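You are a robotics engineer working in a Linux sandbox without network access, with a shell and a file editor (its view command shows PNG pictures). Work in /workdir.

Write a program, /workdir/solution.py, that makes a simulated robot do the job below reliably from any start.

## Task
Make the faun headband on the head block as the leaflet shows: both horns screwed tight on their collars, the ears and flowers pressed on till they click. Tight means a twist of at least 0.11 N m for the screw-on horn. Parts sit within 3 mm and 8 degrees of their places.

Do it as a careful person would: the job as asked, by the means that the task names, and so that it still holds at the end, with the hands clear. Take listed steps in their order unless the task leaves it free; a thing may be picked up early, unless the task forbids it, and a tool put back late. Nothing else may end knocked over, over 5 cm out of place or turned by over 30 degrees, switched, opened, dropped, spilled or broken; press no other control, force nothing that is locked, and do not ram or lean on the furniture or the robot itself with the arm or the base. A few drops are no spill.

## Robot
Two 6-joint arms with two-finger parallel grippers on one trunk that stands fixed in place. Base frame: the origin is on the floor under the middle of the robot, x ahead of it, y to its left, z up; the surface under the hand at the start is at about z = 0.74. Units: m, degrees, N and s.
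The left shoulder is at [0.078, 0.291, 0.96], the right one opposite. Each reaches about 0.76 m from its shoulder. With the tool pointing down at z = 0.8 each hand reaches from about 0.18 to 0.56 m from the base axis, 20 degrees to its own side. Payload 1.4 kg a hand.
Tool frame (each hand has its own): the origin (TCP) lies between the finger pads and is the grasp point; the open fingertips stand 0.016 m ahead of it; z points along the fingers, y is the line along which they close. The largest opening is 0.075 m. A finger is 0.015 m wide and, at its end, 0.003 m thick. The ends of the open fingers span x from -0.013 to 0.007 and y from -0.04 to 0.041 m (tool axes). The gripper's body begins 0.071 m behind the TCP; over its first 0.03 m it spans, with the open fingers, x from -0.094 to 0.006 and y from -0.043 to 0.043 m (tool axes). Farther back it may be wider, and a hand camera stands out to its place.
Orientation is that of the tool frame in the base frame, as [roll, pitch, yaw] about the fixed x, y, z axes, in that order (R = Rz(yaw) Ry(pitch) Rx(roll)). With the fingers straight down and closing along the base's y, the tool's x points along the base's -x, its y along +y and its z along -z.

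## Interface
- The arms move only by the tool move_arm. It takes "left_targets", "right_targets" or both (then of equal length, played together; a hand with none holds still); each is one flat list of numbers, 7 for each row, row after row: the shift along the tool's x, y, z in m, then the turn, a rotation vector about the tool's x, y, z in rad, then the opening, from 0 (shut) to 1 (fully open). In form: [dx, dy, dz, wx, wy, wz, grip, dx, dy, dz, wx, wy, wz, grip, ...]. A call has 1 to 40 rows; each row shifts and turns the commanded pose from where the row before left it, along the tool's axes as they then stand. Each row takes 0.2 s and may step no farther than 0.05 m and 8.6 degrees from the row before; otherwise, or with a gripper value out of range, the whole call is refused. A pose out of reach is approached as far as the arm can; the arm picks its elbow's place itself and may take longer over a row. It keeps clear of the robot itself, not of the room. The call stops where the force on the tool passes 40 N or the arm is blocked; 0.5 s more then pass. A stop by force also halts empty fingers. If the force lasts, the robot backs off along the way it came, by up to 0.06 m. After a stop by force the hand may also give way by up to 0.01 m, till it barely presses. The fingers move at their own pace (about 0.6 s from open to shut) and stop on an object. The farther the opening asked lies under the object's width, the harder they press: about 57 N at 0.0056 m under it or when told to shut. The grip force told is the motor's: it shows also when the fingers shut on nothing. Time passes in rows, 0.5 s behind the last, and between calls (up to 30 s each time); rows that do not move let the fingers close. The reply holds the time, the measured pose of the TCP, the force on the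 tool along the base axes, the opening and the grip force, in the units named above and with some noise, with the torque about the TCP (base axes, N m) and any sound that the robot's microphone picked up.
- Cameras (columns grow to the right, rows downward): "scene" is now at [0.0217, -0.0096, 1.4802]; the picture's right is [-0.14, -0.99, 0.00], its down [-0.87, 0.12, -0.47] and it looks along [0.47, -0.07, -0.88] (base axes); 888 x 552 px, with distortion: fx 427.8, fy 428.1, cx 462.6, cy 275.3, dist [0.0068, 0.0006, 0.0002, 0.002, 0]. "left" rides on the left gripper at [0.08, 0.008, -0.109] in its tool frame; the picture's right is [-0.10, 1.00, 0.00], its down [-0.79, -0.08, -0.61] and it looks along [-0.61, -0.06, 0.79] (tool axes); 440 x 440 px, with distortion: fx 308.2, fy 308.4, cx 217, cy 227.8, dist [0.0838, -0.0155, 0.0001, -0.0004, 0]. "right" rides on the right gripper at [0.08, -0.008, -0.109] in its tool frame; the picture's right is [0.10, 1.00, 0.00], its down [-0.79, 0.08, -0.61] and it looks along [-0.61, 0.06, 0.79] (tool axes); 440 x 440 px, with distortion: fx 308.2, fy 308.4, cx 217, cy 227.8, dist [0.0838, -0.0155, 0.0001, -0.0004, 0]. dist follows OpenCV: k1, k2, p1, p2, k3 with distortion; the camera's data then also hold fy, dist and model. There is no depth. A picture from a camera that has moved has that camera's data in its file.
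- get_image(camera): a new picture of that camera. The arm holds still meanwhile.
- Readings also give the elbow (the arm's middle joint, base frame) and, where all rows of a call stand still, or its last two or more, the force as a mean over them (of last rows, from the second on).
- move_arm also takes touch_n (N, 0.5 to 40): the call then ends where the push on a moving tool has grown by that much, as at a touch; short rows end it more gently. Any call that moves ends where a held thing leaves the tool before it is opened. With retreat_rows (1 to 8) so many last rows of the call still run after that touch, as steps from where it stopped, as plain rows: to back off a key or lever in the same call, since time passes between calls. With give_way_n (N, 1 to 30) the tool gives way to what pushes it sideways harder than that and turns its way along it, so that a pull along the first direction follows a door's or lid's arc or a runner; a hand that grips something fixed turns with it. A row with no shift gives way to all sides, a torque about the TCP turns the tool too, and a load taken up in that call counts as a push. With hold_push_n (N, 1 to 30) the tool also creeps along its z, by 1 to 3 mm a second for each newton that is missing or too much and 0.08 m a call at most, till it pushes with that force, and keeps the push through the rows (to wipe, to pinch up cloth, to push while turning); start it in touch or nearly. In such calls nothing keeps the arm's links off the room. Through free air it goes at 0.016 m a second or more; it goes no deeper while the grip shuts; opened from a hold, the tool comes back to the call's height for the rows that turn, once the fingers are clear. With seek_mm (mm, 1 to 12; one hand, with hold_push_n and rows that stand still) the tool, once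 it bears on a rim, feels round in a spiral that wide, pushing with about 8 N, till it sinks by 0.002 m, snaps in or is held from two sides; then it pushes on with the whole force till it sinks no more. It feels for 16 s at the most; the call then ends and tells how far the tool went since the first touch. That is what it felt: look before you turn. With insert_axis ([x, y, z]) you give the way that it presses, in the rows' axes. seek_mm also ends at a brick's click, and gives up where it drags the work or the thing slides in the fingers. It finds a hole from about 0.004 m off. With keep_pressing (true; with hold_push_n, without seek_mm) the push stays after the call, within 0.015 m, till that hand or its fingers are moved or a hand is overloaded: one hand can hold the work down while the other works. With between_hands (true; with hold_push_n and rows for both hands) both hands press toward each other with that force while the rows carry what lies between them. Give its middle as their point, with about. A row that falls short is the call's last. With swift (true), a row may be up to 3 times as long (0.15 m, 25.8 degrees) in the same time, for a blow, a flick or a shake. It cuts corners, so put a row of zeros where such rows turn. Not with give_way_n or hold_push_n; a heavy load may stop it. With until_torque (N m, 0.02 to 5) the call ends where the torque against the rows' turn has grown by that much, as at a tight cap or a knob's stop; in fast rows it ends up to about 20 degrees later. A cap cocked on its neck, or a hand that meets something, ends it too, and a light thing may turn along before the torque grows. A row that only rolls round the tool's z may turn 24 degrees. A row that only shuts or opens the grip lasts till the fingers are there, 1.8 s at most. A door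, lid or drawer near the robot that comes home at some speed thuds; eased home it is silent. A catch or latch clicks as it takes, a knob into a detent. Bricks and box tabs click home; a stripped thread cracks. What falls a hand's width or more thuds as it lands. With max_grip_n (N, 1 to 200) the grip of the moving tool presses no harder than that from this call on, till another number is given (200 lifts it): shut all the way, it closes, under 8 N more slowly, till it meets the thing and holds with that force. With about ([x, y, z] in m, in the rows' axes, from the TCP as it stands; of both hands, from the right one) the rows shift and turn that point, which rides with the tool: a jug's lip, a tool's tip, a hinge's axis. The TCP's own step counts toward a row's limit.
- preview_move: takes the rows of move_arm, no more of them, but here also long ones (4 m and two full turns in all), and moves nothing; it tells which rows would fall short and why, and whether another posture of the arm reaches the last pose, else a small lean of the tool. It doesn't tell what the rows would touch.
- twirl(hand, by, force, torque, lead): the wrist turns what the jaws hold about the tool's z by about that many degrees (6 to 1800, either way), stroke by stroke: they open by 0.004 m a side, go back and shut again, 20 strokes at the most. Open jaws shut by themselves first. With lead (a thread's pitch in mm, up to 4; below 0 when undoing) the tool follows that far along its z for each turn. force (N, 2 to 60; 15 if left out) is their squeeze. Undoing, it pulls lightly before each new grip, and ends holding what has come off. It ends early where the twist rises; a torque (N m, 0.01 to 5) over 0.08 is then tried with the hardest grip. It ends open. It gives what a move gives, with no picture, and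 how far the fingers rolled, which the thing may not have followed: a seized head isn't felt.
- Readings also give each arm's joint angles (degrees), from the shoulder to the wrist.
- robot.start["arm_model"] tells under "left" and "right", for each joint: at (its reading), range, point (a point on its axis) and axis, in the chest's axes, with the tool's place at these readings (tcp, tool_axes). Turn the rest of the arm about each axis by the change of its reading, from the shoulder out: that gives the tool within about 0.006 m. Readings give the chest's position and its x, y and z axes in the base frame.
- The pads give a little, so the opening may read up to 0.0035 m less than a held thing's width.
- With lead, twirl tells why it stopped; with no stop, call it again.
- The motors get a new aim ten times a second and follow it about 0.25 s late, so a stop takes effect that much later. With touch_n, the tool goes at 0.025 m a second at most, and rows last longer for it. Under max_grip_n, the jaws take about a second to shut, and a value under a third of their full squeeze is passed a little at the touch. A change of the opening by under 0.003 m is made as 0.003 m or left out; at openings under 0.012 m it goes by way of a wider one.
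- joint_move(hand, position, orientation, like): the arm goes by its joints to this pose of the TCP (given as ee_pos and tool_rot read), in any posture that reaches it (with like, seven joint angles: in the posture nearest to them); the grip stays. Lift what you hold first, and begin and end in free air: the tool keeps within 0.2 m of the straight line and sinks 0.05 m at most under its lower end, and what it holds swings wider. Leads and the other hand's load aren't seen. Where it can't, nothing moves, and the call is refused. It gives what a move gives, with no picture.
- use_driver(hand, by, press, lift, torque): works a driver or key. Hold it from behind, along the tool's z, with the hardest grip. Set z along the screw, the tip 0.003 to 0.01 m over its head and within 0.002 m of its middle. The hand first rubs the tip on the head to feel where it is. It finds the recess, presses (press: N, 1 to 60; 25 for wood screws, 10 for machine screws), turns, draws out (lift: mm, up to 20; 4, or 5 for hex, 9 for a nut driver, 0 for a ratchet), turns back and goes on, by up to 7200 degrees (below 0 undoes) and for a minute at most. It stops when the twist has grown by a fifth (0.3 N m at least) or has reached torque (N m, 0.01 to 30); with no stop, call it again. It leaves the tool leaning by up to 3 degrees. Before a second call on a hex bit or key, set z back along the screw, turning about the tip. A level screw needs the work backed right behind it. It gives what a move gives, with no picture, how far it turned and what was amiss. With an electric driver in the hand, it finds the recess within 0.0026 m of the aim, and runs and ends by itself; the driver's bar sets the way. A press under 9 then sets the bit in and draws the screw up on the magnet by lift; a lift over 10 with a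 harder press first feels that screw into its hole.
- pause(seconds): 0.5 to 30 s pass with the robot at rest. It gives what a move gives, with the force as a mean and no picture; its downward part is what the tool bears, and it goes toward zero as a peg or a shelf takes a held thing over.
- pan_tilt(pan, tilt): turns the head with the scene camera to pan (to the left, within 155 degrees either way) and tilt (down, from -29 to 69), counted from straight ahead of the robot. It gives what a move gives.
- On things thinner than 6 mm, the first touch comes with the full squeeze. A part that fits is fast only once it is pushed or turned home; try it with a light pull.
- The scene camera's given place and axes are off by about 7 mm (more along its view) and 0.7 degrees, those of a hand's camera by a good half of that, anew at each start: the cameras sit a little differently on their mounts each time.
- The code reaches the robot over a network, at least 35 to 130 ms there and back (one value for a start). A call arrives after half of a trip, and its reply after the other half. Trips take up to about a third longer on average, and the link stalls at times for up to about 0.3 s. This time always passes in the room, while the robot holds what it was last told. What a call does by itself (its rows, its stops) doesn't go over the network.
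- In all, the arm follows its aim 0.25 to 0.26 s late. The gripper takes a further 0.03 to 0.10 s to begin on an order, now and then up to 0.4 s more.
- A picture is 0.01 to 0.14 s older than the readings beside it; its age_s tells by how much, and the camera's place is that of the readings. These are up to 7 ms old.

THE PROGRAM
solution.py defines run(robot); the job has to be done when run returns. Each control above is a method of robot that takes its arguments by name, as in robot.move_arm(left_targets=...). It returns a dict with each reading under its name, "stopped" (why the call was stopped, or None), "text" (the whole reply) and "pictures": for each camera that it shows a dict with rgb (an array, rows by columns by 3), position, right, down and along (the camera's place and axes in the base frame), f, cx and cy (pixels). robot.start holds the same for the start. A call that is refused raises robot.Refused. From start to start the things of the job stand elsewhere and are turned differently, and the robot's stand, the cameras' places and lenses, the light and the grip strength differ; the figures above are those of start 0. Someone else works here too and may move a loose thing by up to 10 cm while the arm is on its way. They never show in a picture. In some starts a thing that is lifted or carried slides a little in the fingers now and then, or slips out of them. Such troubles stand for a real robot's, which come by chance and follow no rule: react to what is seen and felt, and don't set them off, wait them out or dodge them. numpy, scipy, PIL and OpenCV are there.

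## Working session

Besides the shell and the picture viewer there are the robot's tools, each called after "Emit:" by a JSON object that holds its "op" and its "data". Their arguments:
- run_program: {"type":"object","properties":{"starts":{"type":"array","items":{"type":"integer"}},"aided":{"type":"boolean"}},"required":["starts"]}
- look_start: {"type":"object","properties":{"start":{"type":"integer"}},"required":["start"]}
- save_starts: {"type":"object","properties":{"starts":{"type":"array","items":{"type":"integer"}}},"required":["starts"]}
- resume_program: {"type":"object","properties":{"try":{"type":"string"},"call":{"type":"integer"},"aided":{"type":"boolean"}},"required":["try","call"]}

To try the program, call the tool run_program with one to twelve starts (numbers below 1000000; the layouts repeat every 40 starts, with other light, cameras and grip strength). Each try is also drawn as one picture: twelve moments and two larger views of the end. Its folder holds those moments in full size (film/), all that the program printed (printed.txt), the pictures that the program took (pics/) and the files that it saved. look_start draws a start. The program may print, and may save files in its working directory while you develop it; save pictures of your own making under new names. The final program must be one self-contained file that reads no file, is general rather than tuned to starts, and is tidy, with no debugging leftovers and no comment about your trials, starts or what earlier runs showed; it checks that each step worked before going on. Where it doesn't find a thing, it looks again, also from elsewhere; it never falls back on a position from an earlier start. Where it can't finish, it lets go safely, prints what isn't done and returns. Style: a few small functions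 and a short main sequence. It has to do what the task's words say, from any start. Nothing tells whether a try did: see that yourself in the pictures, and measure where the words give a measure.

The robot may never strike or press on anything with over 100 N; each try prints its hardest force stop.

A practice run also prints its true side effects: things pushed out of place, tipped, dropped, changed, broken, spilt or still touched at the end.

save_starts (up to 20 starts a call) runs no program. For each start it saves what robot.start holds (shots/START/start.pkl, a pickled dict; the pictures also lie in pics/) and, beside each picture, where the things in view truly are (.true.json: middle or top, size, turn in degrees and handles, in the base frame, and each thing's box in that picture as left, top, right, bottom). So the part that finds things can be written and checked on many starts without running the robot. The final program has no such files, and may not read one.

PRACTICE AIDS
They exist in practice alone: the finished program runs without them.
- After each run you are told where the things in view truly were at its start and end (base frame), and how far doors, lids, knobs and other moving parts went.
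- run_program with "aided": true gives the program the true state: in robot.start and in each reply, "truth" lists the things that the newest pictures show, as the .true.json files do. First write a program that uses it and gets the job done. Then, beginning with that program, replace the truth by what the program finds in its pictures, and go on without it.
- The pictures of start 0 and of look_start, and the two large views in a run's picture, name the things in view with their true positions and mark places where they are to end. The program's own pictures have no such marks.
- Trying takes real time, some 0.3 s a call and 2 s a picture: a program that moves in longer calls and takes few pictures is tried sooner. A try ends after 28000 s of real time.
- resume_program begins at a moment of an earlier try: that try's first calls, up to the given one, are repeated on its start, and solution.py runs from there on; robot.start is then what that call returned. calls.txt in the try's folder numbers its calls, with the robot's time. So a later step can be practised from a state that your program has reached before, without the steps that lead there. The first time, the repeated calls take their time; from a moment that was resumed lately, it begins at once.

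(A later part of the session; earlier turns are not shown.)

View /workdir/v/p.png

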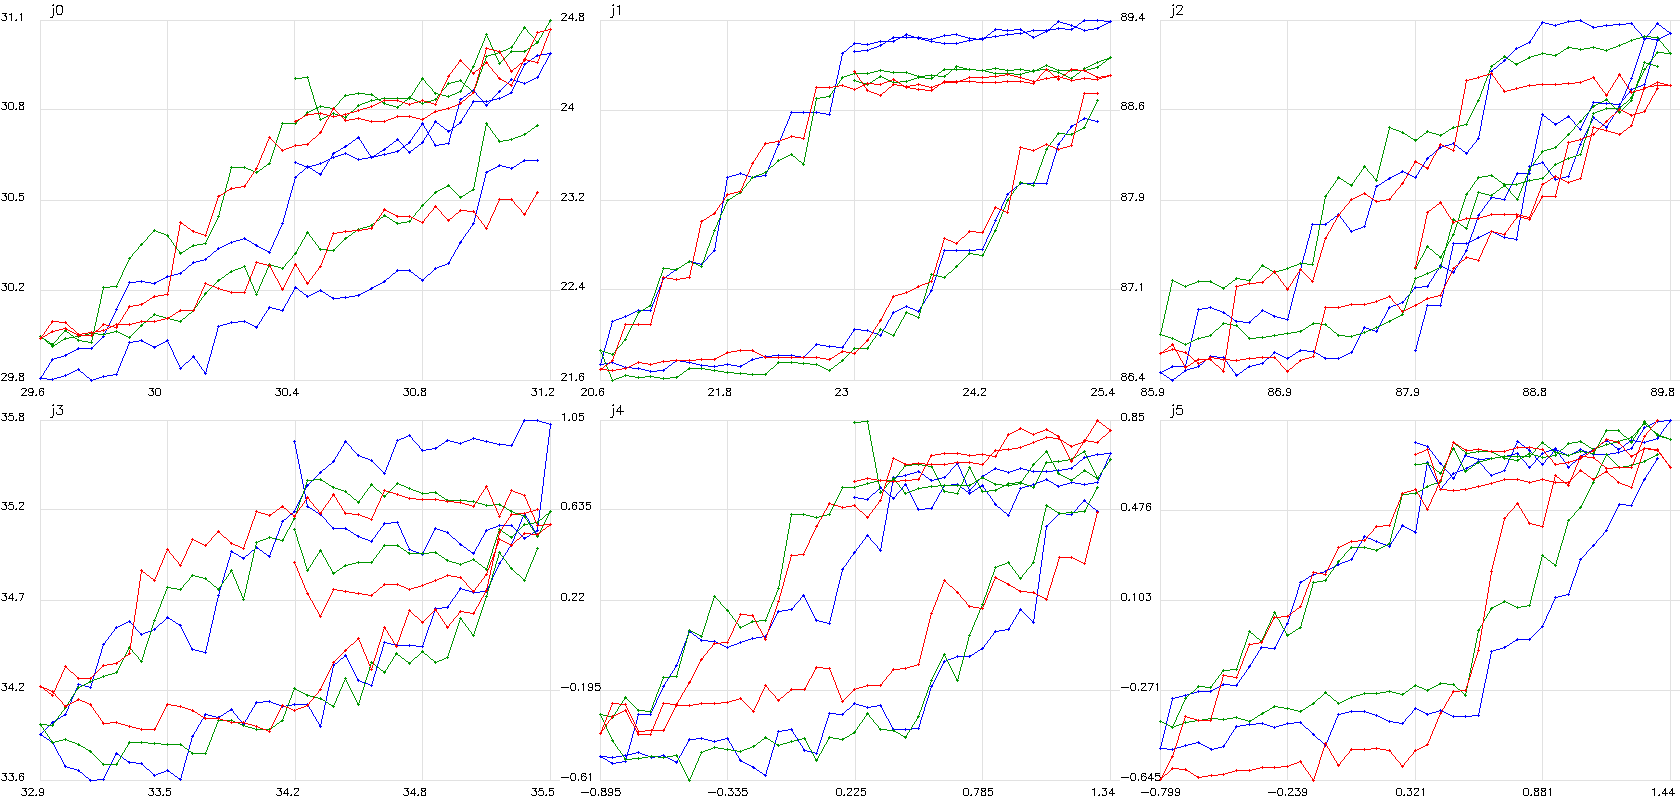

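View /workdir/v/m.png

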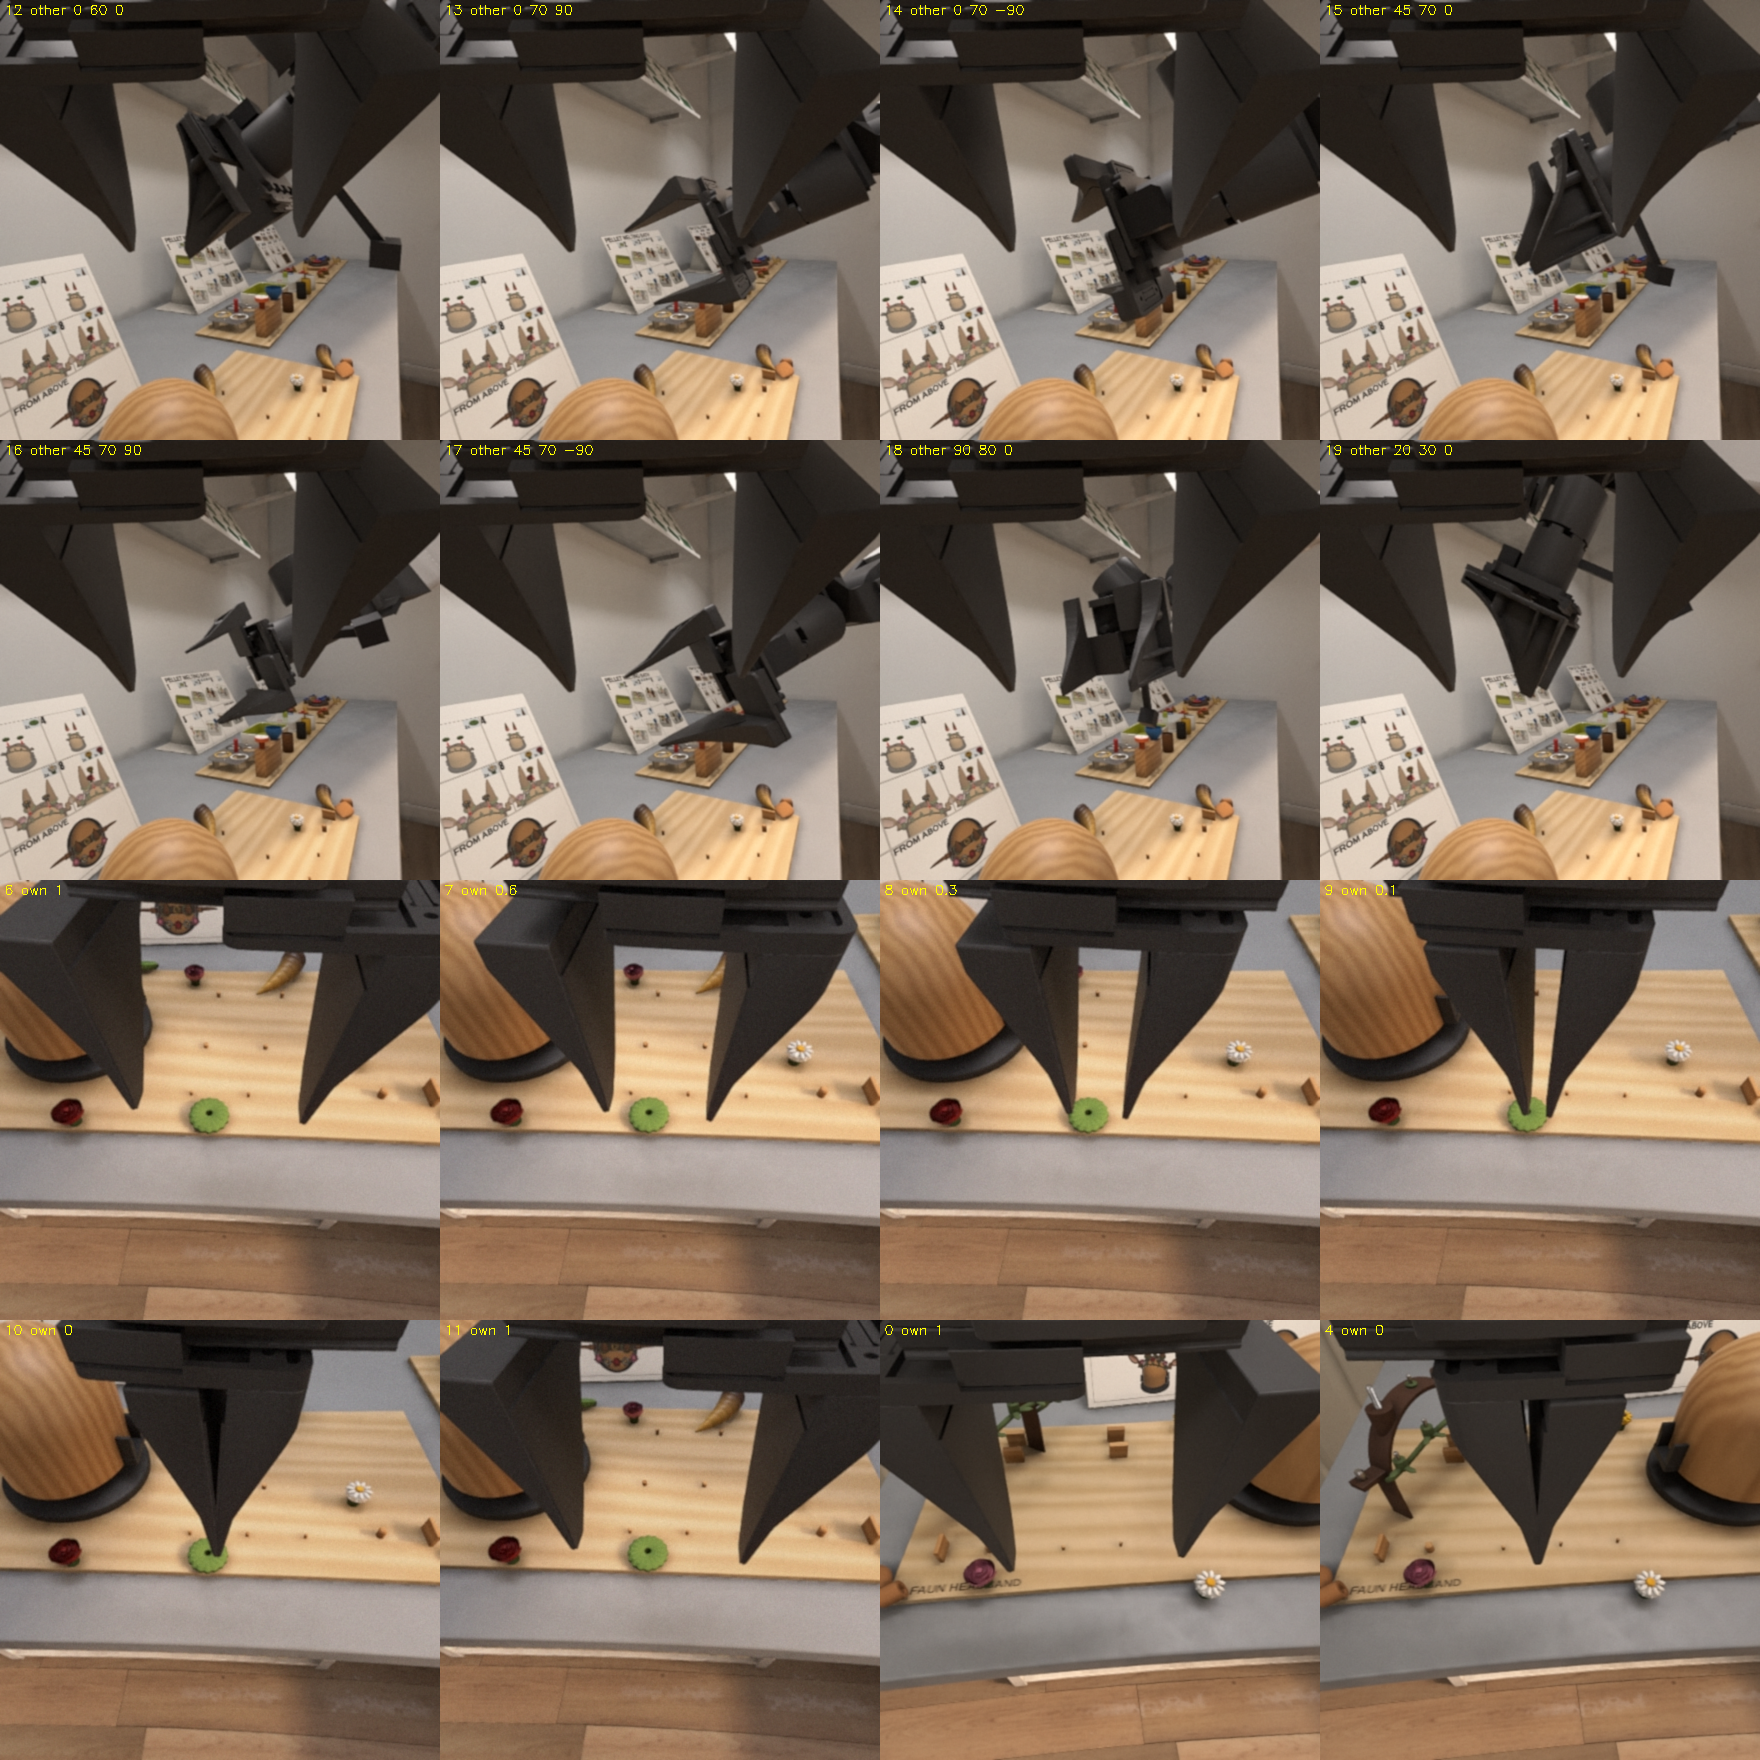

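```bash
cd /workdir && ls -la && ls src runs && cat src/01_geometry.py src/02_shape.py src/03_kin.py
```

```text
total 168
drwxr-xr-x  8 agent agent  4096 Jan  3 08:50 .
drwxr-xr-x 22 root  root   4096 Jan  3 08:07 ..
-rw-r--r--  1 agent agent  2275 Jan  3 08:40 ba0.py
-rw-r--r--  1 agent agent  7611 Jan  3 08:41 dev.py
-rw-r--r--  1 agent agent  1139 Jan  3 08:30 ex1.py
-rw-r--r--  1 agent agent  1437 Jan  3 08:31 ex2.py
-rw-r--r--  1 agent agent  1934 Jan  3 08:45 ex3.py
-rw-r--r--  1 agent agent  1406 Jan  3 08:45 ex3b.py
-rw-r--r--  1 agent agent  4544 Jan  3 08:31 exlib.py
-rw-r--r--  1 agent agent 10814 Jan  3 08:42 g1.pkl
-rw-r--r--  1 agent agent  1102 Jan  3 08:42 g1.py
-rw-r--r--  1 agent agent 31958 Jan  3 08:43 g2.pkl
-rw-r--r--  1 agent agent  2590 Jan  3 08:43 g2.py
-rw-r--r--  1 agent agent  1651 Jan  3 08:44 k1.py
-rw-r--r--  1 agent agent  1884 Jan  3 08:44 k2.py
-rw-r--r--  1 agent agent  1913 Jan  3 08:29 kin.py
-rw-r--r--  1 agent agent   888 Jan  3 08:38 lm.py
-rw-r--r--  1 agent agent  7257 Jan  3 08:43 models.py
-rw-r--r--  1 agent agent  1337 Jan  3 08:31 mont.py
drwxr-xr-x  2 agent agent  4096 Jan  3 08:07 pics
-rw-r--r--  1 agent agent   919 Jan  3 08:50 plot.py
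drwxr-xr-x  8 agent agent  4096 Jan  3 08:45 runs
drwxr-xr-x 42 agent agent  4096 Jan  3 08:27 shots
-rw-r--r--  1 agent agent  7748 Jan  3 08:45 solution.py
drwxr-xr-x  2 agent agent  4096 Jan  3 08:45 src
drwxr-xr-x  3 agent agent  4096 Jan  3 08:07 start0
-rw-r--r--  1 agent agent   267 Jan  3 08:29 truth.py
drwxr-xr-x  2 agent agent  4096 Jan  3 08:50 v
-rw-r--r--  1 agent agent  1053 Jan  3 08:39 zoom.py
runs:
002_start1
004_start5
005_start18
006_start22
006_start31
006_start36

src:
01_geometry.py
02_shape.py
03_kin.py
import itertools
from collections import namedtuple

import cv2
import numpy as np
from scipy.ndimage import gaussian_filter1d
from scipy.spatial import ConvexHull, cKDTree
from scipy.spatial.transform import Rotation

X, Y, Z = np.eye(3)


# ---------------------------------------------------------------- poses

def unit(v):
    v = np.asarray(v, float)
    return v / np.maximum(np.linalg.norm(v, axis=-1, keepdims=True), 1e-12)


def pose(axes=None, at=(0, 0, 0)):
    T = np.eye(4)
    if axes is not None:
        T[:3, :3] = axes
    T[:3, 3] = at
    return T


def shift(v):
    return pose(at=v)


def turn(axis, degrees, about=(0, 0, 0)):
    R = cv2.Rodrigues(unit(axis) * np.radians(degrees))[0]
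    return pose(R, about - R @ np.asarray(about, float))


def inverse(T):
    return np.linalg.inv(T)


def apply(T, points):
    """Points moved by one pose or by each of a stack of poses."""
    points = np.asarray(points, float)
    offset = T[..., None, :3, 3] if points.ndim > 1 else T[..., :3, 3]
    return points @ np.swapaxes(T[..., :3, :3], -1, -2) + offset


def from_twist(twist):
    return pose(cv2.Rodrigues(np.array(twist[:3], float))[0], twist[3:])


def to_twist(T):
    return np.r_[Rotation.from_matrix(T[:3, :3]).as_rotvec(), T[:3, 3]]


def adjoint(T):
    """Carries a small twist from the frame T into T's parent frame."""
    R = T[:3, :3]
    return np.block([[R, np.zeros((3, 3))], [np.cross(T[:3, 3], R.T).T, R]])


def angle(a, b):
    return np.degrees(np.arccos(np.clip(np.sum(unit(a) * unit(b), -1), -1, 1)))


def spread(degrees, mm):
    """The covariance of a twist with these standard deviations."""
    return np.diag(np.r_[np.radians(degrees) * np.ones(3), mm * np.ones(3)] ** 2)


# ---------------------------------------------------------------- solids

def box(low, high):
    return np.array(list(itertools.product(*zip(low, high))), float)


def lathe(profile, at=(0, 0, 0), sides=20):
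    """Points of a body of revolution about z, from (radius, height) pairs."""
    a = np.arange(sides) * 2 * np.pi / sides
    return np.vstack([np.c_[r * np.cos(a), r * np.sin(a), np.full(sides, z)] for r, z in profile]) + at


def rod(a, b, radius):
    along = np.subtract(b, a)
    side = unit(np.cross(along, Z))
    axes = np.c_[side, np.cross(unit(along), side), unit(along)]
    return apply(pose(axes, a), lathe([(radius, 0), (radius, np.linalg.norm(along))], sides=10))


class Shape:
    """A rigid thing made of convex pieces, each given as (colour, points)."""

    def __init__(self, pieces, step=2.5):
        self.pieces = pieces
        self.colours = [colour for colour, _ in pieces]
        self.points = np.vstack([points for _, points in pieces])
        self.centres = np.array([(p.min(0) + p.max(0)) / 2 for _, p in pieces])
        self.radii = np.array([np.linalg.norm(p - c, axis=1).max() for (_, p), c in zip(pieces, self.centres)])
        self.planes, edges, first = [], [], 0
        for k, (_, points) in enumerate(pieces):
            hull = ConvexHull(points)
            self.planes.append(np.unique(hull.equations.round(4), axis=0))
            normals = hull.equations[:, :3]
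            for face, corner in np.argwhere(hull.neighbors > np.arange(len(normals))[:, None]):
                other = hull.neighbors[face, corner]
                if normals[face] @ normals[other] < 0.99999:
                    a, b = np.delete(hull.simplices[face], corner)
                    n = int(np.ceil(np.linalg.norm(points[a] - points[b]) / step))
                    edges += [(k, first + a, first + b, (i + 0.5) / n, 1 / n, *normals[face], *normals[other])
                              for i in range(n)]
            first += len(points)
        edges = np.array(edges)
        self.piece, self.a, self.b = edges[:, :3].T.astype(int)
        self.share = edges[:, 3:4]
        run = self.points[self.b] - self.points[self.a]
        self.middle, self.run = self.points[self.a] + run * edges[:, 3:4], run * edges[:, 4:5]
        self.faces = edges[:, 5:].reshape(-1, 2, 3)

    def rim(self, eye):
        """Which bits of edge lie on a piece's outline as seen from the eye."""
        facing = np.einsum('nij,nj->ni', self.faces, eye - self.middle)
        return np.flatnonzero(facing[:, 0] * facing[:, 1] < 0)

    def hit(self, eye, rays):
        """How far along each ray the shape is first met, and which piece that is."""
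        depth, piece = np.full(len(rays), np.inf), np.full(len(rays), -1)
        to = self.centres - eye
        along = np.maximum(unit(rays) @ to.T, 0)
        near = (to ** 2).sum(1) - along ** 2 < self.radii ** 2
        for k in np.flatnonzero(near.any(0)):
            i, planes = np.flatnonzero(near[:, k]), self.planes[k]
            slope = rays[i] @ planes[:, :3].T + 1e-12
            t = -(planes[:, :3] @ eye + planes[:, 3]) / slope
            enter, leave = np.where(slope < 0, t, 0).max(1), np.where(slope > 0, t, np.inf).min(1)
            met = (enter < leave) & (enter < depth[i])
            depth[i[met]], piece[i[met]] = enter[met], k
        return depth, piece


# ---------------------------------------------------------------- kinematics

SHOULDER_OUT, UPPER_ARM, FOREARM, FOREARM_BEND, WRIST = 20.0, 264.0, 252.24, np.radians(13.76), 74.1
TOOL = np.array([44.0, 0, 166.2])
LIMITS = np.radians([(-120, 120), (-60, 118), (19, 170), (-88, 88), (-88, 88), (-118, 118)])


def spin(axis, radians):
    """Rotation matrices about base axis 0, 1 or 2."""
    i, j = (axis + 1) % 3, (axis + 2) % 3
    R = np.zeros(np.shape(radians) + (3, 3))
    R[..., axis, axis] = 1
    R[..., i, i] = R[..., j, j] = np.cos(radians)
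    R[..., j, i], R[..., i, j] = np.sin(radians), -np.sin(radians)
    return R


def chain(base, q):
    """The tool's pose and a point and the axis of each joint, for one or many postures."""
    q = np.moveaxis(np.asarray(q, float), -1, 0)
    swing = spin(2, q[0])
    pitched = swing @ spin(1, q[1] + q[2] + q[3])
    R = pitched @ spin(0, q[4]) @ spin(2, q[5])
    shoulder = base + SHOULDER_OUT * swing[..., 0]
    elbow = shoulder + UPPER_ARM * (swing @ spin(1, q[1]))[..., 2]
    wrist = elbow + FOREARM * (swing @ spin(1, q[1] + q[2] - FOREARM_BEND))[..., 2]
    hub = wrist + WRIST * pitched[..., 2]
    T = np.zeros(R.shape[:-2] + (4, 4))
    T[..., :3, :3], T[..., :3, 3], T[..., 3, 3] = R, hub + R @ TOOL, 1
    points = np.stack([base + 0 * hub, shoulder, elbow, wrist, hub, hub], -2)
    axes = np.stack([swing[..., 2], *[swing[..., 1]] * 3, pitched[..., 0], R[..., 2]], -2)
    return T, points, axes


def posture(base, T):
    """The joint angles for one or many tool poses."""
    R = T[..., :3, :3]
    x, y, z = np.moveaxis(T[..., :3, 3] - R @ TOOL - base, -1, 0)
    swing = np.arctan2(y, x)
    M = spin(2, -swing) @ R
    pitch = np.arctan2(M[..., 0, 2], M[..., 2, 2]) % (2 * np.pi)
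    out, up = np.hypot(x, y) - SHOULDER_OUT - WRIST * np.sin(pitch), z - WRIST * np.cos(pitch)
    bend = np.arccos(np.clip((out ** 2 + up ** 2 - UPPER_ARM ** 2 - FOREARM ** 2) / (2 * UPPER_ARM * FOREARM), -1, 1))
    lift = np.arctan2(out, up) - np.arctan2(FOREARM * np.sin(bend), UPPER_ARM + FOREARM * np.cos(bend))
    elbow = bend + FOREARM_BEND
    return np.stack([swing, lift, elbow, pitch - lift - elbow, -np.arcsin(np.clip(M[..., 1, 2], -1, 1)),
                     np.arctan2(M[..., 1, 0], M[..., 1, 1])], -1)


def room(q):
    """Degrees left to the nearest joint limit; below zero the posture is out of reach."""
    return np.degrees(np.minimum(q - LIMITS[:, 0], LIMITS[:, 1] - q).min(-1))


def jacobian(base, q, at):
    """Turn and shift of the point `at`, in base axes, for each joint's radian."""
    _, points, axes = chain(base, q)
    return np.vstack([axes.T, np.cross(axes, at - points).T])
```

```bash
cd /workdir && cat dev.py && cat models.py
```

```text
import pickle,glob,sys,os,time
for f in ['01_geometry','02_shape']: exec(open(f'/workdir/src/{f}.py').read())
from mont import mont
from scipy.optimize import least_squares
np.set_printoptions(precision=2,suppress=True,linewidth=170)
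class View:
    def __init__(s,p):
        K=np.array([[p['f'],0,p['cx']],[0,p['fy'],p['cy']],[0,0,1]])
        s.f,s.c=np.array([p['f'],p['fy']]),np.array([p['cx'],p['cy']])
        h,w=p['rgb'].shape[:2]
        mx,my=cv2.initUndistortRectifyMap(K,np.array(p['dist']),None,K,(w,h),cv2.CV_32FC1)
        s.rgb=cv2.remap(p['rgb'].astype(np.float32),mx,my,cv2.INTER_CUBIC,borderMode=cv2.BORDER_REPLICATE).clip(0,255)
        s.valid=((mx>3)&(mx<w-4)&(my>3)&(my<h-4)).astype(np.float32)
        s.pose=pose(Rotation.from_matrix(np.array([p['right'],p['down'],p['along']]).T).as_matrix(),1e3*np.array(p['position']))
        s.read=s.pose.copy()
        g=np.log(cv2.GaussianBlur(s.rgb,(0,0),0.8)+8)
        s.lab=np.dstack([g.mean(2),g[...,0]-g[...,1],g[...,1]-g[...,2]])
    def project(s,P):
        Q=apply(inverse(s.pose),P); return Q[...,:2]/np.maximum(Q[...,2:],1e-3)*s.f+s.c
    def rays(s,uv):
        uv=np.asarray(uv,float)
        return np.concatenate([(uv-s.c)/s.f,np.ones(uv.shape[:-1]+(1,))],-1)@s.pose[:3,:3].T
    def onplane(s,uv,z):
        d=s.rays(uv); return s.pose[:3,3]+d*((z-s.pose[2,3])/d[...,2:])
def sample(img,uv):
    sh=uv.shape[:-1]; uv=uv.reshape(-1,sh[-1] if len(sh)>1 else 1,2).astype(np.float32)
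    return cv2.remap(img,uv,None,cv2.INTER_LINEAR).reshape(sh+img.shape[2:])
def outline(v,S,T,others=(),gap=2.5):
    eye=v.pose[:3,3]
    i=S.rim(apply(inverse(T),eye))
    P=apply(T,S.middle[i]); uv=v.project(P); depth=(P-eye)@v.pose[:3,2]
    ok=(depth>20)&(sample(v.valid,uv.clip(-9,2000))>0.9)
    i,P,uv,depth=i[ok],P[ok],uv[ok],depth[ok]
    if not len(i): return i,uv,uv,depth
    t=v.project(P+S.run[i]@T[:3,:3].T)-uv; ln=np.linalg.norm(t,axis=1); n=unit(t)[:,::-1]*[1,-1]
    inward=v.project(P+unit(apply(T,S.centres[S.piece[i]])-P))-uv
    n*=-np.sign((n*inward).sum(1))[:,None]
    rays=v.rays(np.vstack([uv-1.5*n,uv+gap*n]))
    best,col=np.full(len(rays),np.inf),np.full(len(rays),'',dtype='U10')
    for B,TB in [(S,T),*others]:
        d,k=B.hit(apply(inverse(TB),eye),rays@TB[:3,:3]); m=d<best
        best[m]=d[m]; col[m]=np.array(B.colours)[k[m]]
    own=np.array(S.colours)[S.piece[i]]; N=len(i)
    ok=(col[:N]==own)&(col[N:]!=own)&(best[N:]>depth-5)&(own!='none')
    return i[ok],uv[ok],n[ok],ln[ok]
COL={'brown':([3.9,0.35,0.15],[.45,.1,.1]),'green':([4.1,-0.25,0.55],[.5,.12,.2]),'steel':([4.8,0.02,0.02],[.5,.07,.08]),'dark':([3.9,0,0],[.45,.06,.08]),
 'head':([4.7,.33,.55],[.4,.06,.14]),'board':([5,.17,.33],[.35,.05,.1]),'peg':([4.55,.33,.5],[.35,.1,.15]),'ear':([4.7,.38,.35],[.35,.07,.1]),'horn':([4.5,.27,.7],[.4,.07,.25]),
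 'yellow':([4.4,.25,1.3],[.5,.1,.4]),'white':([5.1,0,0.03],[.3,.04,.06]),'red':([3.3,1.4,0],[.6,.4,.2]),'pink':([4.1,.7,-.25],[.5,.2,.12])}
def like(lab,cols):
    mu=np.array([COL[c][0] for c in cols]); sg=np.array([COL[c][1] for c in cols])
    while mu.ndim<lab.ndim: mu=mu[:,None]; sg=sg[:,None]
    return 1/(1+(((lab-mu)/sg)**2).sum(-1)**2/50)
def edges(v,uv,n,cols,reach):
    s=np.arange(-reach-3,reach+3.01,0.5)
    at=uv[:,None]+s[:,None]*n[:,None]
    g=np.linalg.norm(gaussian_filter1d(sample(v.rgb,at),1.4,axis=1,order=1),axis=2)*2
    L=like(sample(v.lab,at),cols)
    G,lo,hi=g[:,6:-6],g[:,5:-7],g[:,7:-5]; s=s[6:-6]
    inside,outside=L[:,2:-10],L[:,11:-1]
    sc=((G>=lo)&(G>hi)&(G>3))*G/(G+10)*(0.05+inside)*(1.2-outside)*np.exp(-0.5*(s/reach*1.3)**2)
    j=sc.argmax(1); r=np.arange(len(j))
    off=s[j]+0.25*(lo[r,j]-hi[r,j])/np.minimum(lo[r,j]+hi[r,j]-2*G[r,j],-1e-6)
    return np.where(sc[r,j]>0,off,0),sc[r,j]
def draw(v,bodies,sc=2,crop=None,gam=0.75,flip=True):
    im=(255*(v.rgb[:,:,::-1]/255)**gam).astype(np.uint8); im=cv2.resize(im,None,fx=sc,fy=sc,interpolation=cv2.INTER_CUBIC)
    for k,(S,T) in enumerate(bodies):
        i,uv,n,ln=outline(v,S,T,[b for j,b in enumerate(bodies) if j!=k])
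        for p,nn,l in zip(uv,n,ln):
            t=nn[::-1]*[1,-1]*min(l,4)/3
            cv2.line(im,tuple(((p-t+.5)*sc*16-8).astype(int)),tuple(((p+t+.5)*sc*16-8).astype(int)),(255,255,0),1,cv2.LINE_AA,4)
    if crop is not None:
        (x,y),h=np.array(crop[0]).astype(int),crop[1]; im=np.pad(im,((h*sc,h*sc),(h*sc,h*sc),(0,0)))[max(y,0)*sc:(max(y,0)+2*h)*sc,max(x,0)*sc:(max(x,0)+2*h)*sc]
    return np.ascontiguousarray(im[::-1,::-1]) if flip else im
def loadrun(n):
    st,LOG=pickle.load(open(glob.glob(f'/workdir/runs/{n}*')[0]+'/log.pkl','rb'))
    V=[]
    for r in LOG:
        c,p=list(r['pictures'].items())[0]; v=View(p); v.r=r; v.cam=c; v.tag=r['tag']; V.append(v)
    return st,V
class Model:
    "parametric body: fn(params dict)->pieces"
    def __init__(s,fn,P,T,free=None,step=2.5,movable=True,sig=2.0):
        s.fn,s.P,s.T,s.step,s.movable,s.sig=fn,dict(P),T,step,movable,sig; s.free=list(P) if free is None else free; s.P0=dict(P); s.build()
    def build(s): s.S=Shape(s.fn(type('P',(),s.P)),s.step)
    def dV(s):
        out=[]
        for k in s.free:
            P=dict(s.P); P[k]+=0.01; out.append((np.vstack([p for _,p in s.fn(type('P',(),P))])-s.S.points)/0.01)
        return np.array(out).reshape(len(out),len(s.S.points),3)
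def bundle(views,models,reaches,cams=True,geom=True,camsig=(3,8),fixed=lambda v:[],verbose=True):
    for reach in reaches:
        nc=6*len(views); offs=[]; n=nc
        for m in models: offs.append(n); n+=6+len(m.free)
        H=np.zeros((n,n)); b=np.zeros(n); allr=[]; allw=[]
        dVs=[m.dV() if geom else np.zeros((len(m.free),len(m.S.points),3)) for m in models]
        for k,v in enumerate(views):
            v.H=np.zeros((6,6))
            for m,o,dV in zip(models,offs,dVs):
                S,T=m.S,m.T
                i,uv,nn,ln=outline(v,S,T,[(x.S,x.T) for x in models if x is not m]+fixed(v))
                if len(i)<3: continue
                off,w=edges(v,uv,nn,np.array(S.colours)[S.piece[i]],reach)
                Q=apply(inverse(v.pose)@T,S.middle[i]); nf=nn*v.f
                g=np.c_[nf,-(nf*Q[:,:2]).sum(1)/Q[:,2]]/Q[:,2:]
                gb=g@(inverse(v.pose)@T)[:3,:3]
                dP=dV[:,S.a[i]]*(1-S.share[i])+dV[:,S.b[i]]*S.share[i]
                J=np.c_[-np.cross(Q,g),-g,np.cross(S.middle[i],gb),gb,np.einsum('knj,nj->nk',dP,gb)]
                w=w*np.minimum(ln,6)/4/(1+(off/(0.25*reach))**2)
                idx=np.r_[6*k:6*k+6,o:o+6+len(m.free)]
                HH=J.T@(J*w[:,None]); H[np.ix_(idx,idx)]+=HH; b[idx]+=J.T@(w*off); allr.append(off); allw.append(w); v.H+=HH[:6,:6]
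            I=np.linalg.inv(spread(*camsig))*(1 if cams else 1e12); sl=slice(6*k,6*k+6)
            H[sl,sl]+=I
            if cams: b[sl]+=I@to_twist(inverse(v.pose)@v.read)
        for m,o in zip(models,offs):
            H[o:o+6,o:o+6]+=np.linalg.inv(spread(3,3))*(1 if m.movable else 1e12)
            for j,kk in enumerate(m.free): H[o+6+j,o+6+j]+=1/m.sig**2+0.5; b[o+6+j]+=(m.P0[kk]-m.P[kk])/m.sig**2*geom
        d=np.linalg.solve(H,b)
        for k,v in enumerate(views): v.pose=v.pose@from_twist(d[6*k:6*k+6])
        for m,o in zip(models,offs):
            m.T=m.T@from_twist(d[o:o+6])
            if geom and m.free:
                for j,kk in enumerate(m.free): m.P[kk]+=d[o+6+j]
                m.build()
        if not allr: return
        r,w=np.concatenate(allr),np.concatenate(allw)
        if verbose: print('reach',reach,'n',len(r),'wrms %.3f'%np.sqrt((w*r*r).sum()/w.sum()),'sumw %.0f'%w.sum())
def showP(m): print({k:round(float(v),2) for k,v in m.P.items()})
def band_fn(p):
    out=[]
    def arch(a,d): return [(p.ax-d)*np.cos(a),p.zc+(p.az-d)*np.sin(a)]
    A=np.radians(np.linspace(0,180,19))
    for a,b in zip(A,A[1:]):
        out.append(('brown',np.array([[arch(t,d)[0],y,arch(t,d)[1]] for t in (a,b) for d in (0,p.th) for y in (-p.w,p.w)])))
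    out+=[('green',lathe([(p.cr,p.zc+p.az-1),(p.cr,p.cz)],sides=16)),('steel',lathe([(p.pr,0),(p.pr,p.ph-1),(p.pr-.8,p.ph)],(0,0,p.cz),10))]
    nodes=[np.array(v) for v in [(0,p.v0y,p.v0z),(p.v1x,p.v1y,p.v1z),(p.v2x,p.v2y,p.v2z)]]
    for s in (1,-1):
        m=np.array([s,1,1]); o=[]
        o.append(('brown',np.array([[x-d,y,z] for x,z in ((p.ax,p.zc),(p.fx,0)) for d in (0,p.th) for y in (-p.w,p.w)])))
        bs=lathe([(p.br,p.bz),(p.br,0)],(p.sx,0,0),24); bs[24:,2]=p.zc+(p.az-2)*np.sqrt(1-(p.sx/(p.ax-2))**2)-0.8*(bs[24:,0]-p.sx)
        o.append(('brown',bs))
        o.append(('steel',lathe([(p.sr,p.bz),(p.sr,p.sz-1.2),(p.sr-1.2,p.sz)],(p.sx,0,0),12)))
        o.append(('brown',box((p.ax-2,-p.tw,p.tz-p.tt),(p.tx,p.tw,p.tz))))
        e=lathe([(p.er,0),(p.er,p.eh-1.2),(p.er-1,p.eh)],sides=16); e[:,0]=np.clip(e[:,0],-p.ef,p.ef)
        o.append(('steel',e+(p.ex,0,p.tz)))
        path=[n-(0,0,p.vd) for n in nodes]+[np.array([p.kx,p.ky,p.kz]),np.array([p.jx,p.jy,p.jz])]
        o+=[('green',rod(a,b,p.vr)) for a,b in zip(path,path[1:])]
        for k,n in enumerate(nodes):
            if k or s>0:
                o.append(('green',lathe([(p.nr2,-p.nh),(p.nr,0)],n,16)))
                o.append(('steel',lathe([(p.pr,0),(p.pr,p.ph-1),(p.pr-.8,p.ph)],n,10)))
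            for q in ((1,-1) if k else (1,)):
                lf=np.array([[0,-p.lw0,0],[0,p.lw0,0],[p.lm,-p.lw,0],[p.lm,p.lw,0],[p.ll,0,0],[p.lm,0,p.lt],[p.lm,0,-p.lt]])
                lf[:,2]+=lf[:,0]*p.ls/16
                o.append(('green',apply(turn(Z,-90+q*p.la*4+(0,p.l1,p.l2)[k]*4),lf)+n-(0,0,p.ld)))
        out+=[(c,v*m) for c,v in o]
    return out
BAND=dict(ax=68,az=60,zc=56,th=3.5,w=12,fx=68,cr=5,cz=118,pr=1.7,ph=7,v0y=-46.6,v0z=112.6,v1x=33.3,v1y=-43.5,v1z=105.7,v2x=64.5,v2y=-34.2,v2z=90.4,
 br=11,bz=115,sx=40.5,bs=0.65,sr=3,sz=132,tw=9,tz=71.5,tt=4,tx=95,er=4,eh=9,ef=3,ef2=3,ex=83.4,vd=9,kx=69,ky=-22,kz=70,jx=68,jy=-10,jz=66,vr=2.3,nr=5,nr2=4.5,nh=11,lw0=1.5,lm=12,lw=2.7,ll=17,lt=0.8,ls=0,la=10,ld=6,l1=3.5,l2=8)
def head_fn(p):
    # head frame = board frame: axes as the base, origin on the board's top under the head
    prof=[(1,p.z0)]+[(np.cos(a)**(1+p.e1/20),p.zc+p.az*np.sin(a)**(1+p.e2/20)) for a in np.radians(np.linspace(0,87,12))]
    out=[('head',lathe(prof,sides=40)*(p.rx,p.ry,1)),('dark',lathe([(p.br,0),(p.br,p.bh-p.bc),(p.br-p.bc2,p.bh)],sides=48)),('dark',lathe([(40,p.bh),(40,p.z0)]))]
    for s in (1,-1):
        out.append(('dark',box((-p.sw,p.ry-4,p.sz-p.st),(p.sw,p.so,p.sz))*(1,s,1)))
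        for t in (1,-1):
            out.append(('dark',np.array([[x,y,z] for x,z in ((p.c0,p.sz),(p.c1,p.sz),(p.c2,p.cz),(p.c3,p.cz)) for y in (p.ry-6,p.co)])*(t,s,1)))
    return out
HEAD=dict(z0=30.5,rx=72,ry=63,zc=93,az=58,e1=0,e2=0,br=82,bh=12,bc=3,bc2=3,sw=21,sz=39,st=5,so=77,c0=13,c1=21,c2=18,c3=21,cz=66,co=76)
def board_fn(p):
    out=[('board',np.vstack([box((-135,-420,-p.h),(135,420,-p.cf)),box((-135+p.cf,-420+p.cf,-1),(135-p.cf,420-p.cf,0))]))]
    for s in (1,-1):
        out+=[('peg',lathe([(p.fr,0),(p.fr,p.fh)],(p.fx,s*y,0),8)) for y in (p.f1,p.f2,p.f3)]
        out+=[('peg',lathe([(p.er,0),(p.er,p.eh)],(p.ex,s*p.ey,0),8)),('peg',box((p.ex-p.pw,p.py-p.pt,0),(p.ex+p.pw,p.py+p.pt,p.ph))*(1,s,1))]
        out+=[('peg',box((-p.bt,-p.bw,0),(p.bt,p.bw,p.bh))+(p.bx+t*p.bdx,p.by+s*p.bdy,0)) for t in (1,-1)]
    out+=[('peg',lathe([(p.hr,0),(p.hr,p.hh)],(p.hx,y,0),8)) for y in (p.h1,p.h2)]
    out+=[('peg',lathe([(p.cr,0),(p.cr,p.ch)],(p.cx,y,0),8)) for y in (p.c1,p.c2)]
    return out
BOARD=dict(cf=1,h=9,fr=1.6,fh=5,fx=-90,f1=140,f2=200,f3=260,er=3.5,eh=9,ex=-85,ey=335,pw=12,py=380,pt=2,ph=20,bt=3,bw=12,bh=14,bx=75,bdx=18,by=255,bdy=66,hr=2.2,hh=7,hx=75,h1=-160,h2=-245,cr=2.2,ch=6,cx=-20,c1=-150,c2=-220)
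def shiftsearch(v,bodies,rng=40,step=2):
    U=[];N=[];C=[]
    for k,(S,T) in enumerate(bodies):
        i,uv,n,ln=outline(v,S,T,[b for j,b in enumerate(bodies) if j!=k]); U.append(uv);N.append(n);C+=list(np.array(S.colours)[S.piece[i]])
    U,N,C=np.vstack(U),np.vstack(N),np.array(C)
    if len(U)<10: return
    g=np.arange(-rng,rng+1,step); D=np.stack(np.meshgrid(g,g),-1).reshape(-1,2); sc=np.zeros(len(D))
    for c in set(C):
        M=cv2.GaussianBlur(like(v.lab,[c]).astype(np.float32),(0,0),2); m=C==c
        sc+=((sample(M,(U-3*N)[m][:,None]+D)-sample(M,(U+4*N)[m][:,None]+D))*sample(v.valid,U[m][:,None]+D)).sum(0)
    d=D[sc.argmax()]/v.f
    v.pose=v.pose@from_twist([d[1],-d[0],0,0,0,0])

BAND.update(ax=70,az=70,zc=45.5,th=3.3,w=13,fx=70,pr=1.5,ph=8,v0y=-47,v0z=112,v1x=34,v1y=-44,v1z=106,v2x=66,v2y=-35,v2z=89,br=11.4,bz=113.6,sx=41,tz=65.6,tt=5,er=4.3,eh=11,ef=3.2,ex=85,vd=10,kx=72,ky=-24,kz=68,jx=71,jy=-11.5,jz=58.5,vr=2.5,nr=5.5,nr2=5.5,nh=10,lw0=2.4,lm=13.5,lw=2.9,ll=18,lt=1.5,ls=1,la=9.5,ld=8)
HEAD.update(rx=76,ry=66,zc=88,az=63,so=79,co=78)
def horn_fn(p):
    n=7; c=np.array([[0,getattr(p,f'y{i}'),getattr(p,f'z{i}')] if i else [0,0,0] for i in range(n+1)])
    t=unit(np.gradient(c,axis=0)); t[0]=Z
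    rings=[apply(pose(np.c_[X,np.cross(t[i],X),t[i]],c[i]),lathe([(getattr(p,f'r{i}'),0)],sides=20)) for i in range(n+1)]
    return [('brown' if i<2 else 'horn',np.vstack(rings[i:i+2])) for i in range(n)]
HORN={}
for i in range(8):
    u=i/7; HORN[f'r{i}']=17*(1-u)**0.75+0.4*u
    if i: HORN[f'y{i}']=27*u**2.2; HORN[f'z{i}']=74*u
def ear_fn(p):
    us=[0,4,10,18,27,36,45,54,p.L]
    ws=[getattr(p,f'w{i}') for i in range(9)]; ts=[getattr(p,f't{i}') for i in range(9)]
    a=np.arange(16)*np.pi/8
    leaf=np.vstack([np.c_[np.full(16,u),t*np.sin(a),w*np.cos(a)] for u,w,t in zip(us,ws,ts)])
    return [('ear',lathe([(p.r,0),(p.r2,p.h1),(p.r3,p.h)])),('ear',apply(turn(Y,-p.ang*2),leaf)+(p.x0,p.y0,p.z0))]
EAR=dict(L=72,r=8.5,r2=8.5,r3=5,h1=18,h=22,ang=14,x0=6,y0=0,z0=14)
for i,(w,t) in enumerate(zip([4,9.5,14,16.5,17,15.5,13,9.5,0.5],[2,3.5,4.5,5,5,4.5,4,3,0.5])): EAR[f'w{i}']=w; EAR[f't{i}']=t
def flower_fn(col):
    def fn(p): return [('green',lathe([(p.sr,0),(p.sr2,p.sh)])),(col,lathe([(getattr(p,f'r{i}'),getattr(p,f'z{i}')) for i in range(4)]))]
    return fn
ROSE=dict(sr=6,sr2=6.3,sh=11,r0=8,z0=11,r1=12,z1=15,r2=13.5,z2=21,r3=8,z3=24)
DAISY=dict(sr=6,sr2=6.3,sh=12,r0=8,z0=12,r1=13,z1=15,r2=13,z2=20,r3=6,z3=23)
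def collar_fn(p): return [('green',lathe([(p.r0,0),(p.r1,p.z1),(p.r2,p.z2),(p.r3,p.z3)],sides=32))]
COLLAR=dict(r0=17,r1=18.5,z1=2,r2=18.5,z2=6,r3=13,z3=9.5)
def bigsearch(views,S,Ts):
    Ts=np.array(Ts); sc=np.zeros(len(Ts)); cols=np.array(S.colours)
    for v in views:
        M={c:cv2.GaussianBlur(like(v.lab,[c]).astype(np.float32),(0,0),2) for c in set(cols)}; A=np.max(list(M.values()),0)
        for k,T in enumerate(Ts):
            tot=np.zeros(A.shape,np.uint8)
            for c in M:
                m=np.zeros(A.shape,np.uint8)
                for cc,P in S.pieces:
                    if cc==c: cv2.fillConvexPoly(m,cv2.convexHull(v.project(apply(T,P)).astype(np.int32)),1)
                sc[k]+=((M[c]-0.35)[m>0]).sum()
    return Ts[sc.argmax()]
```

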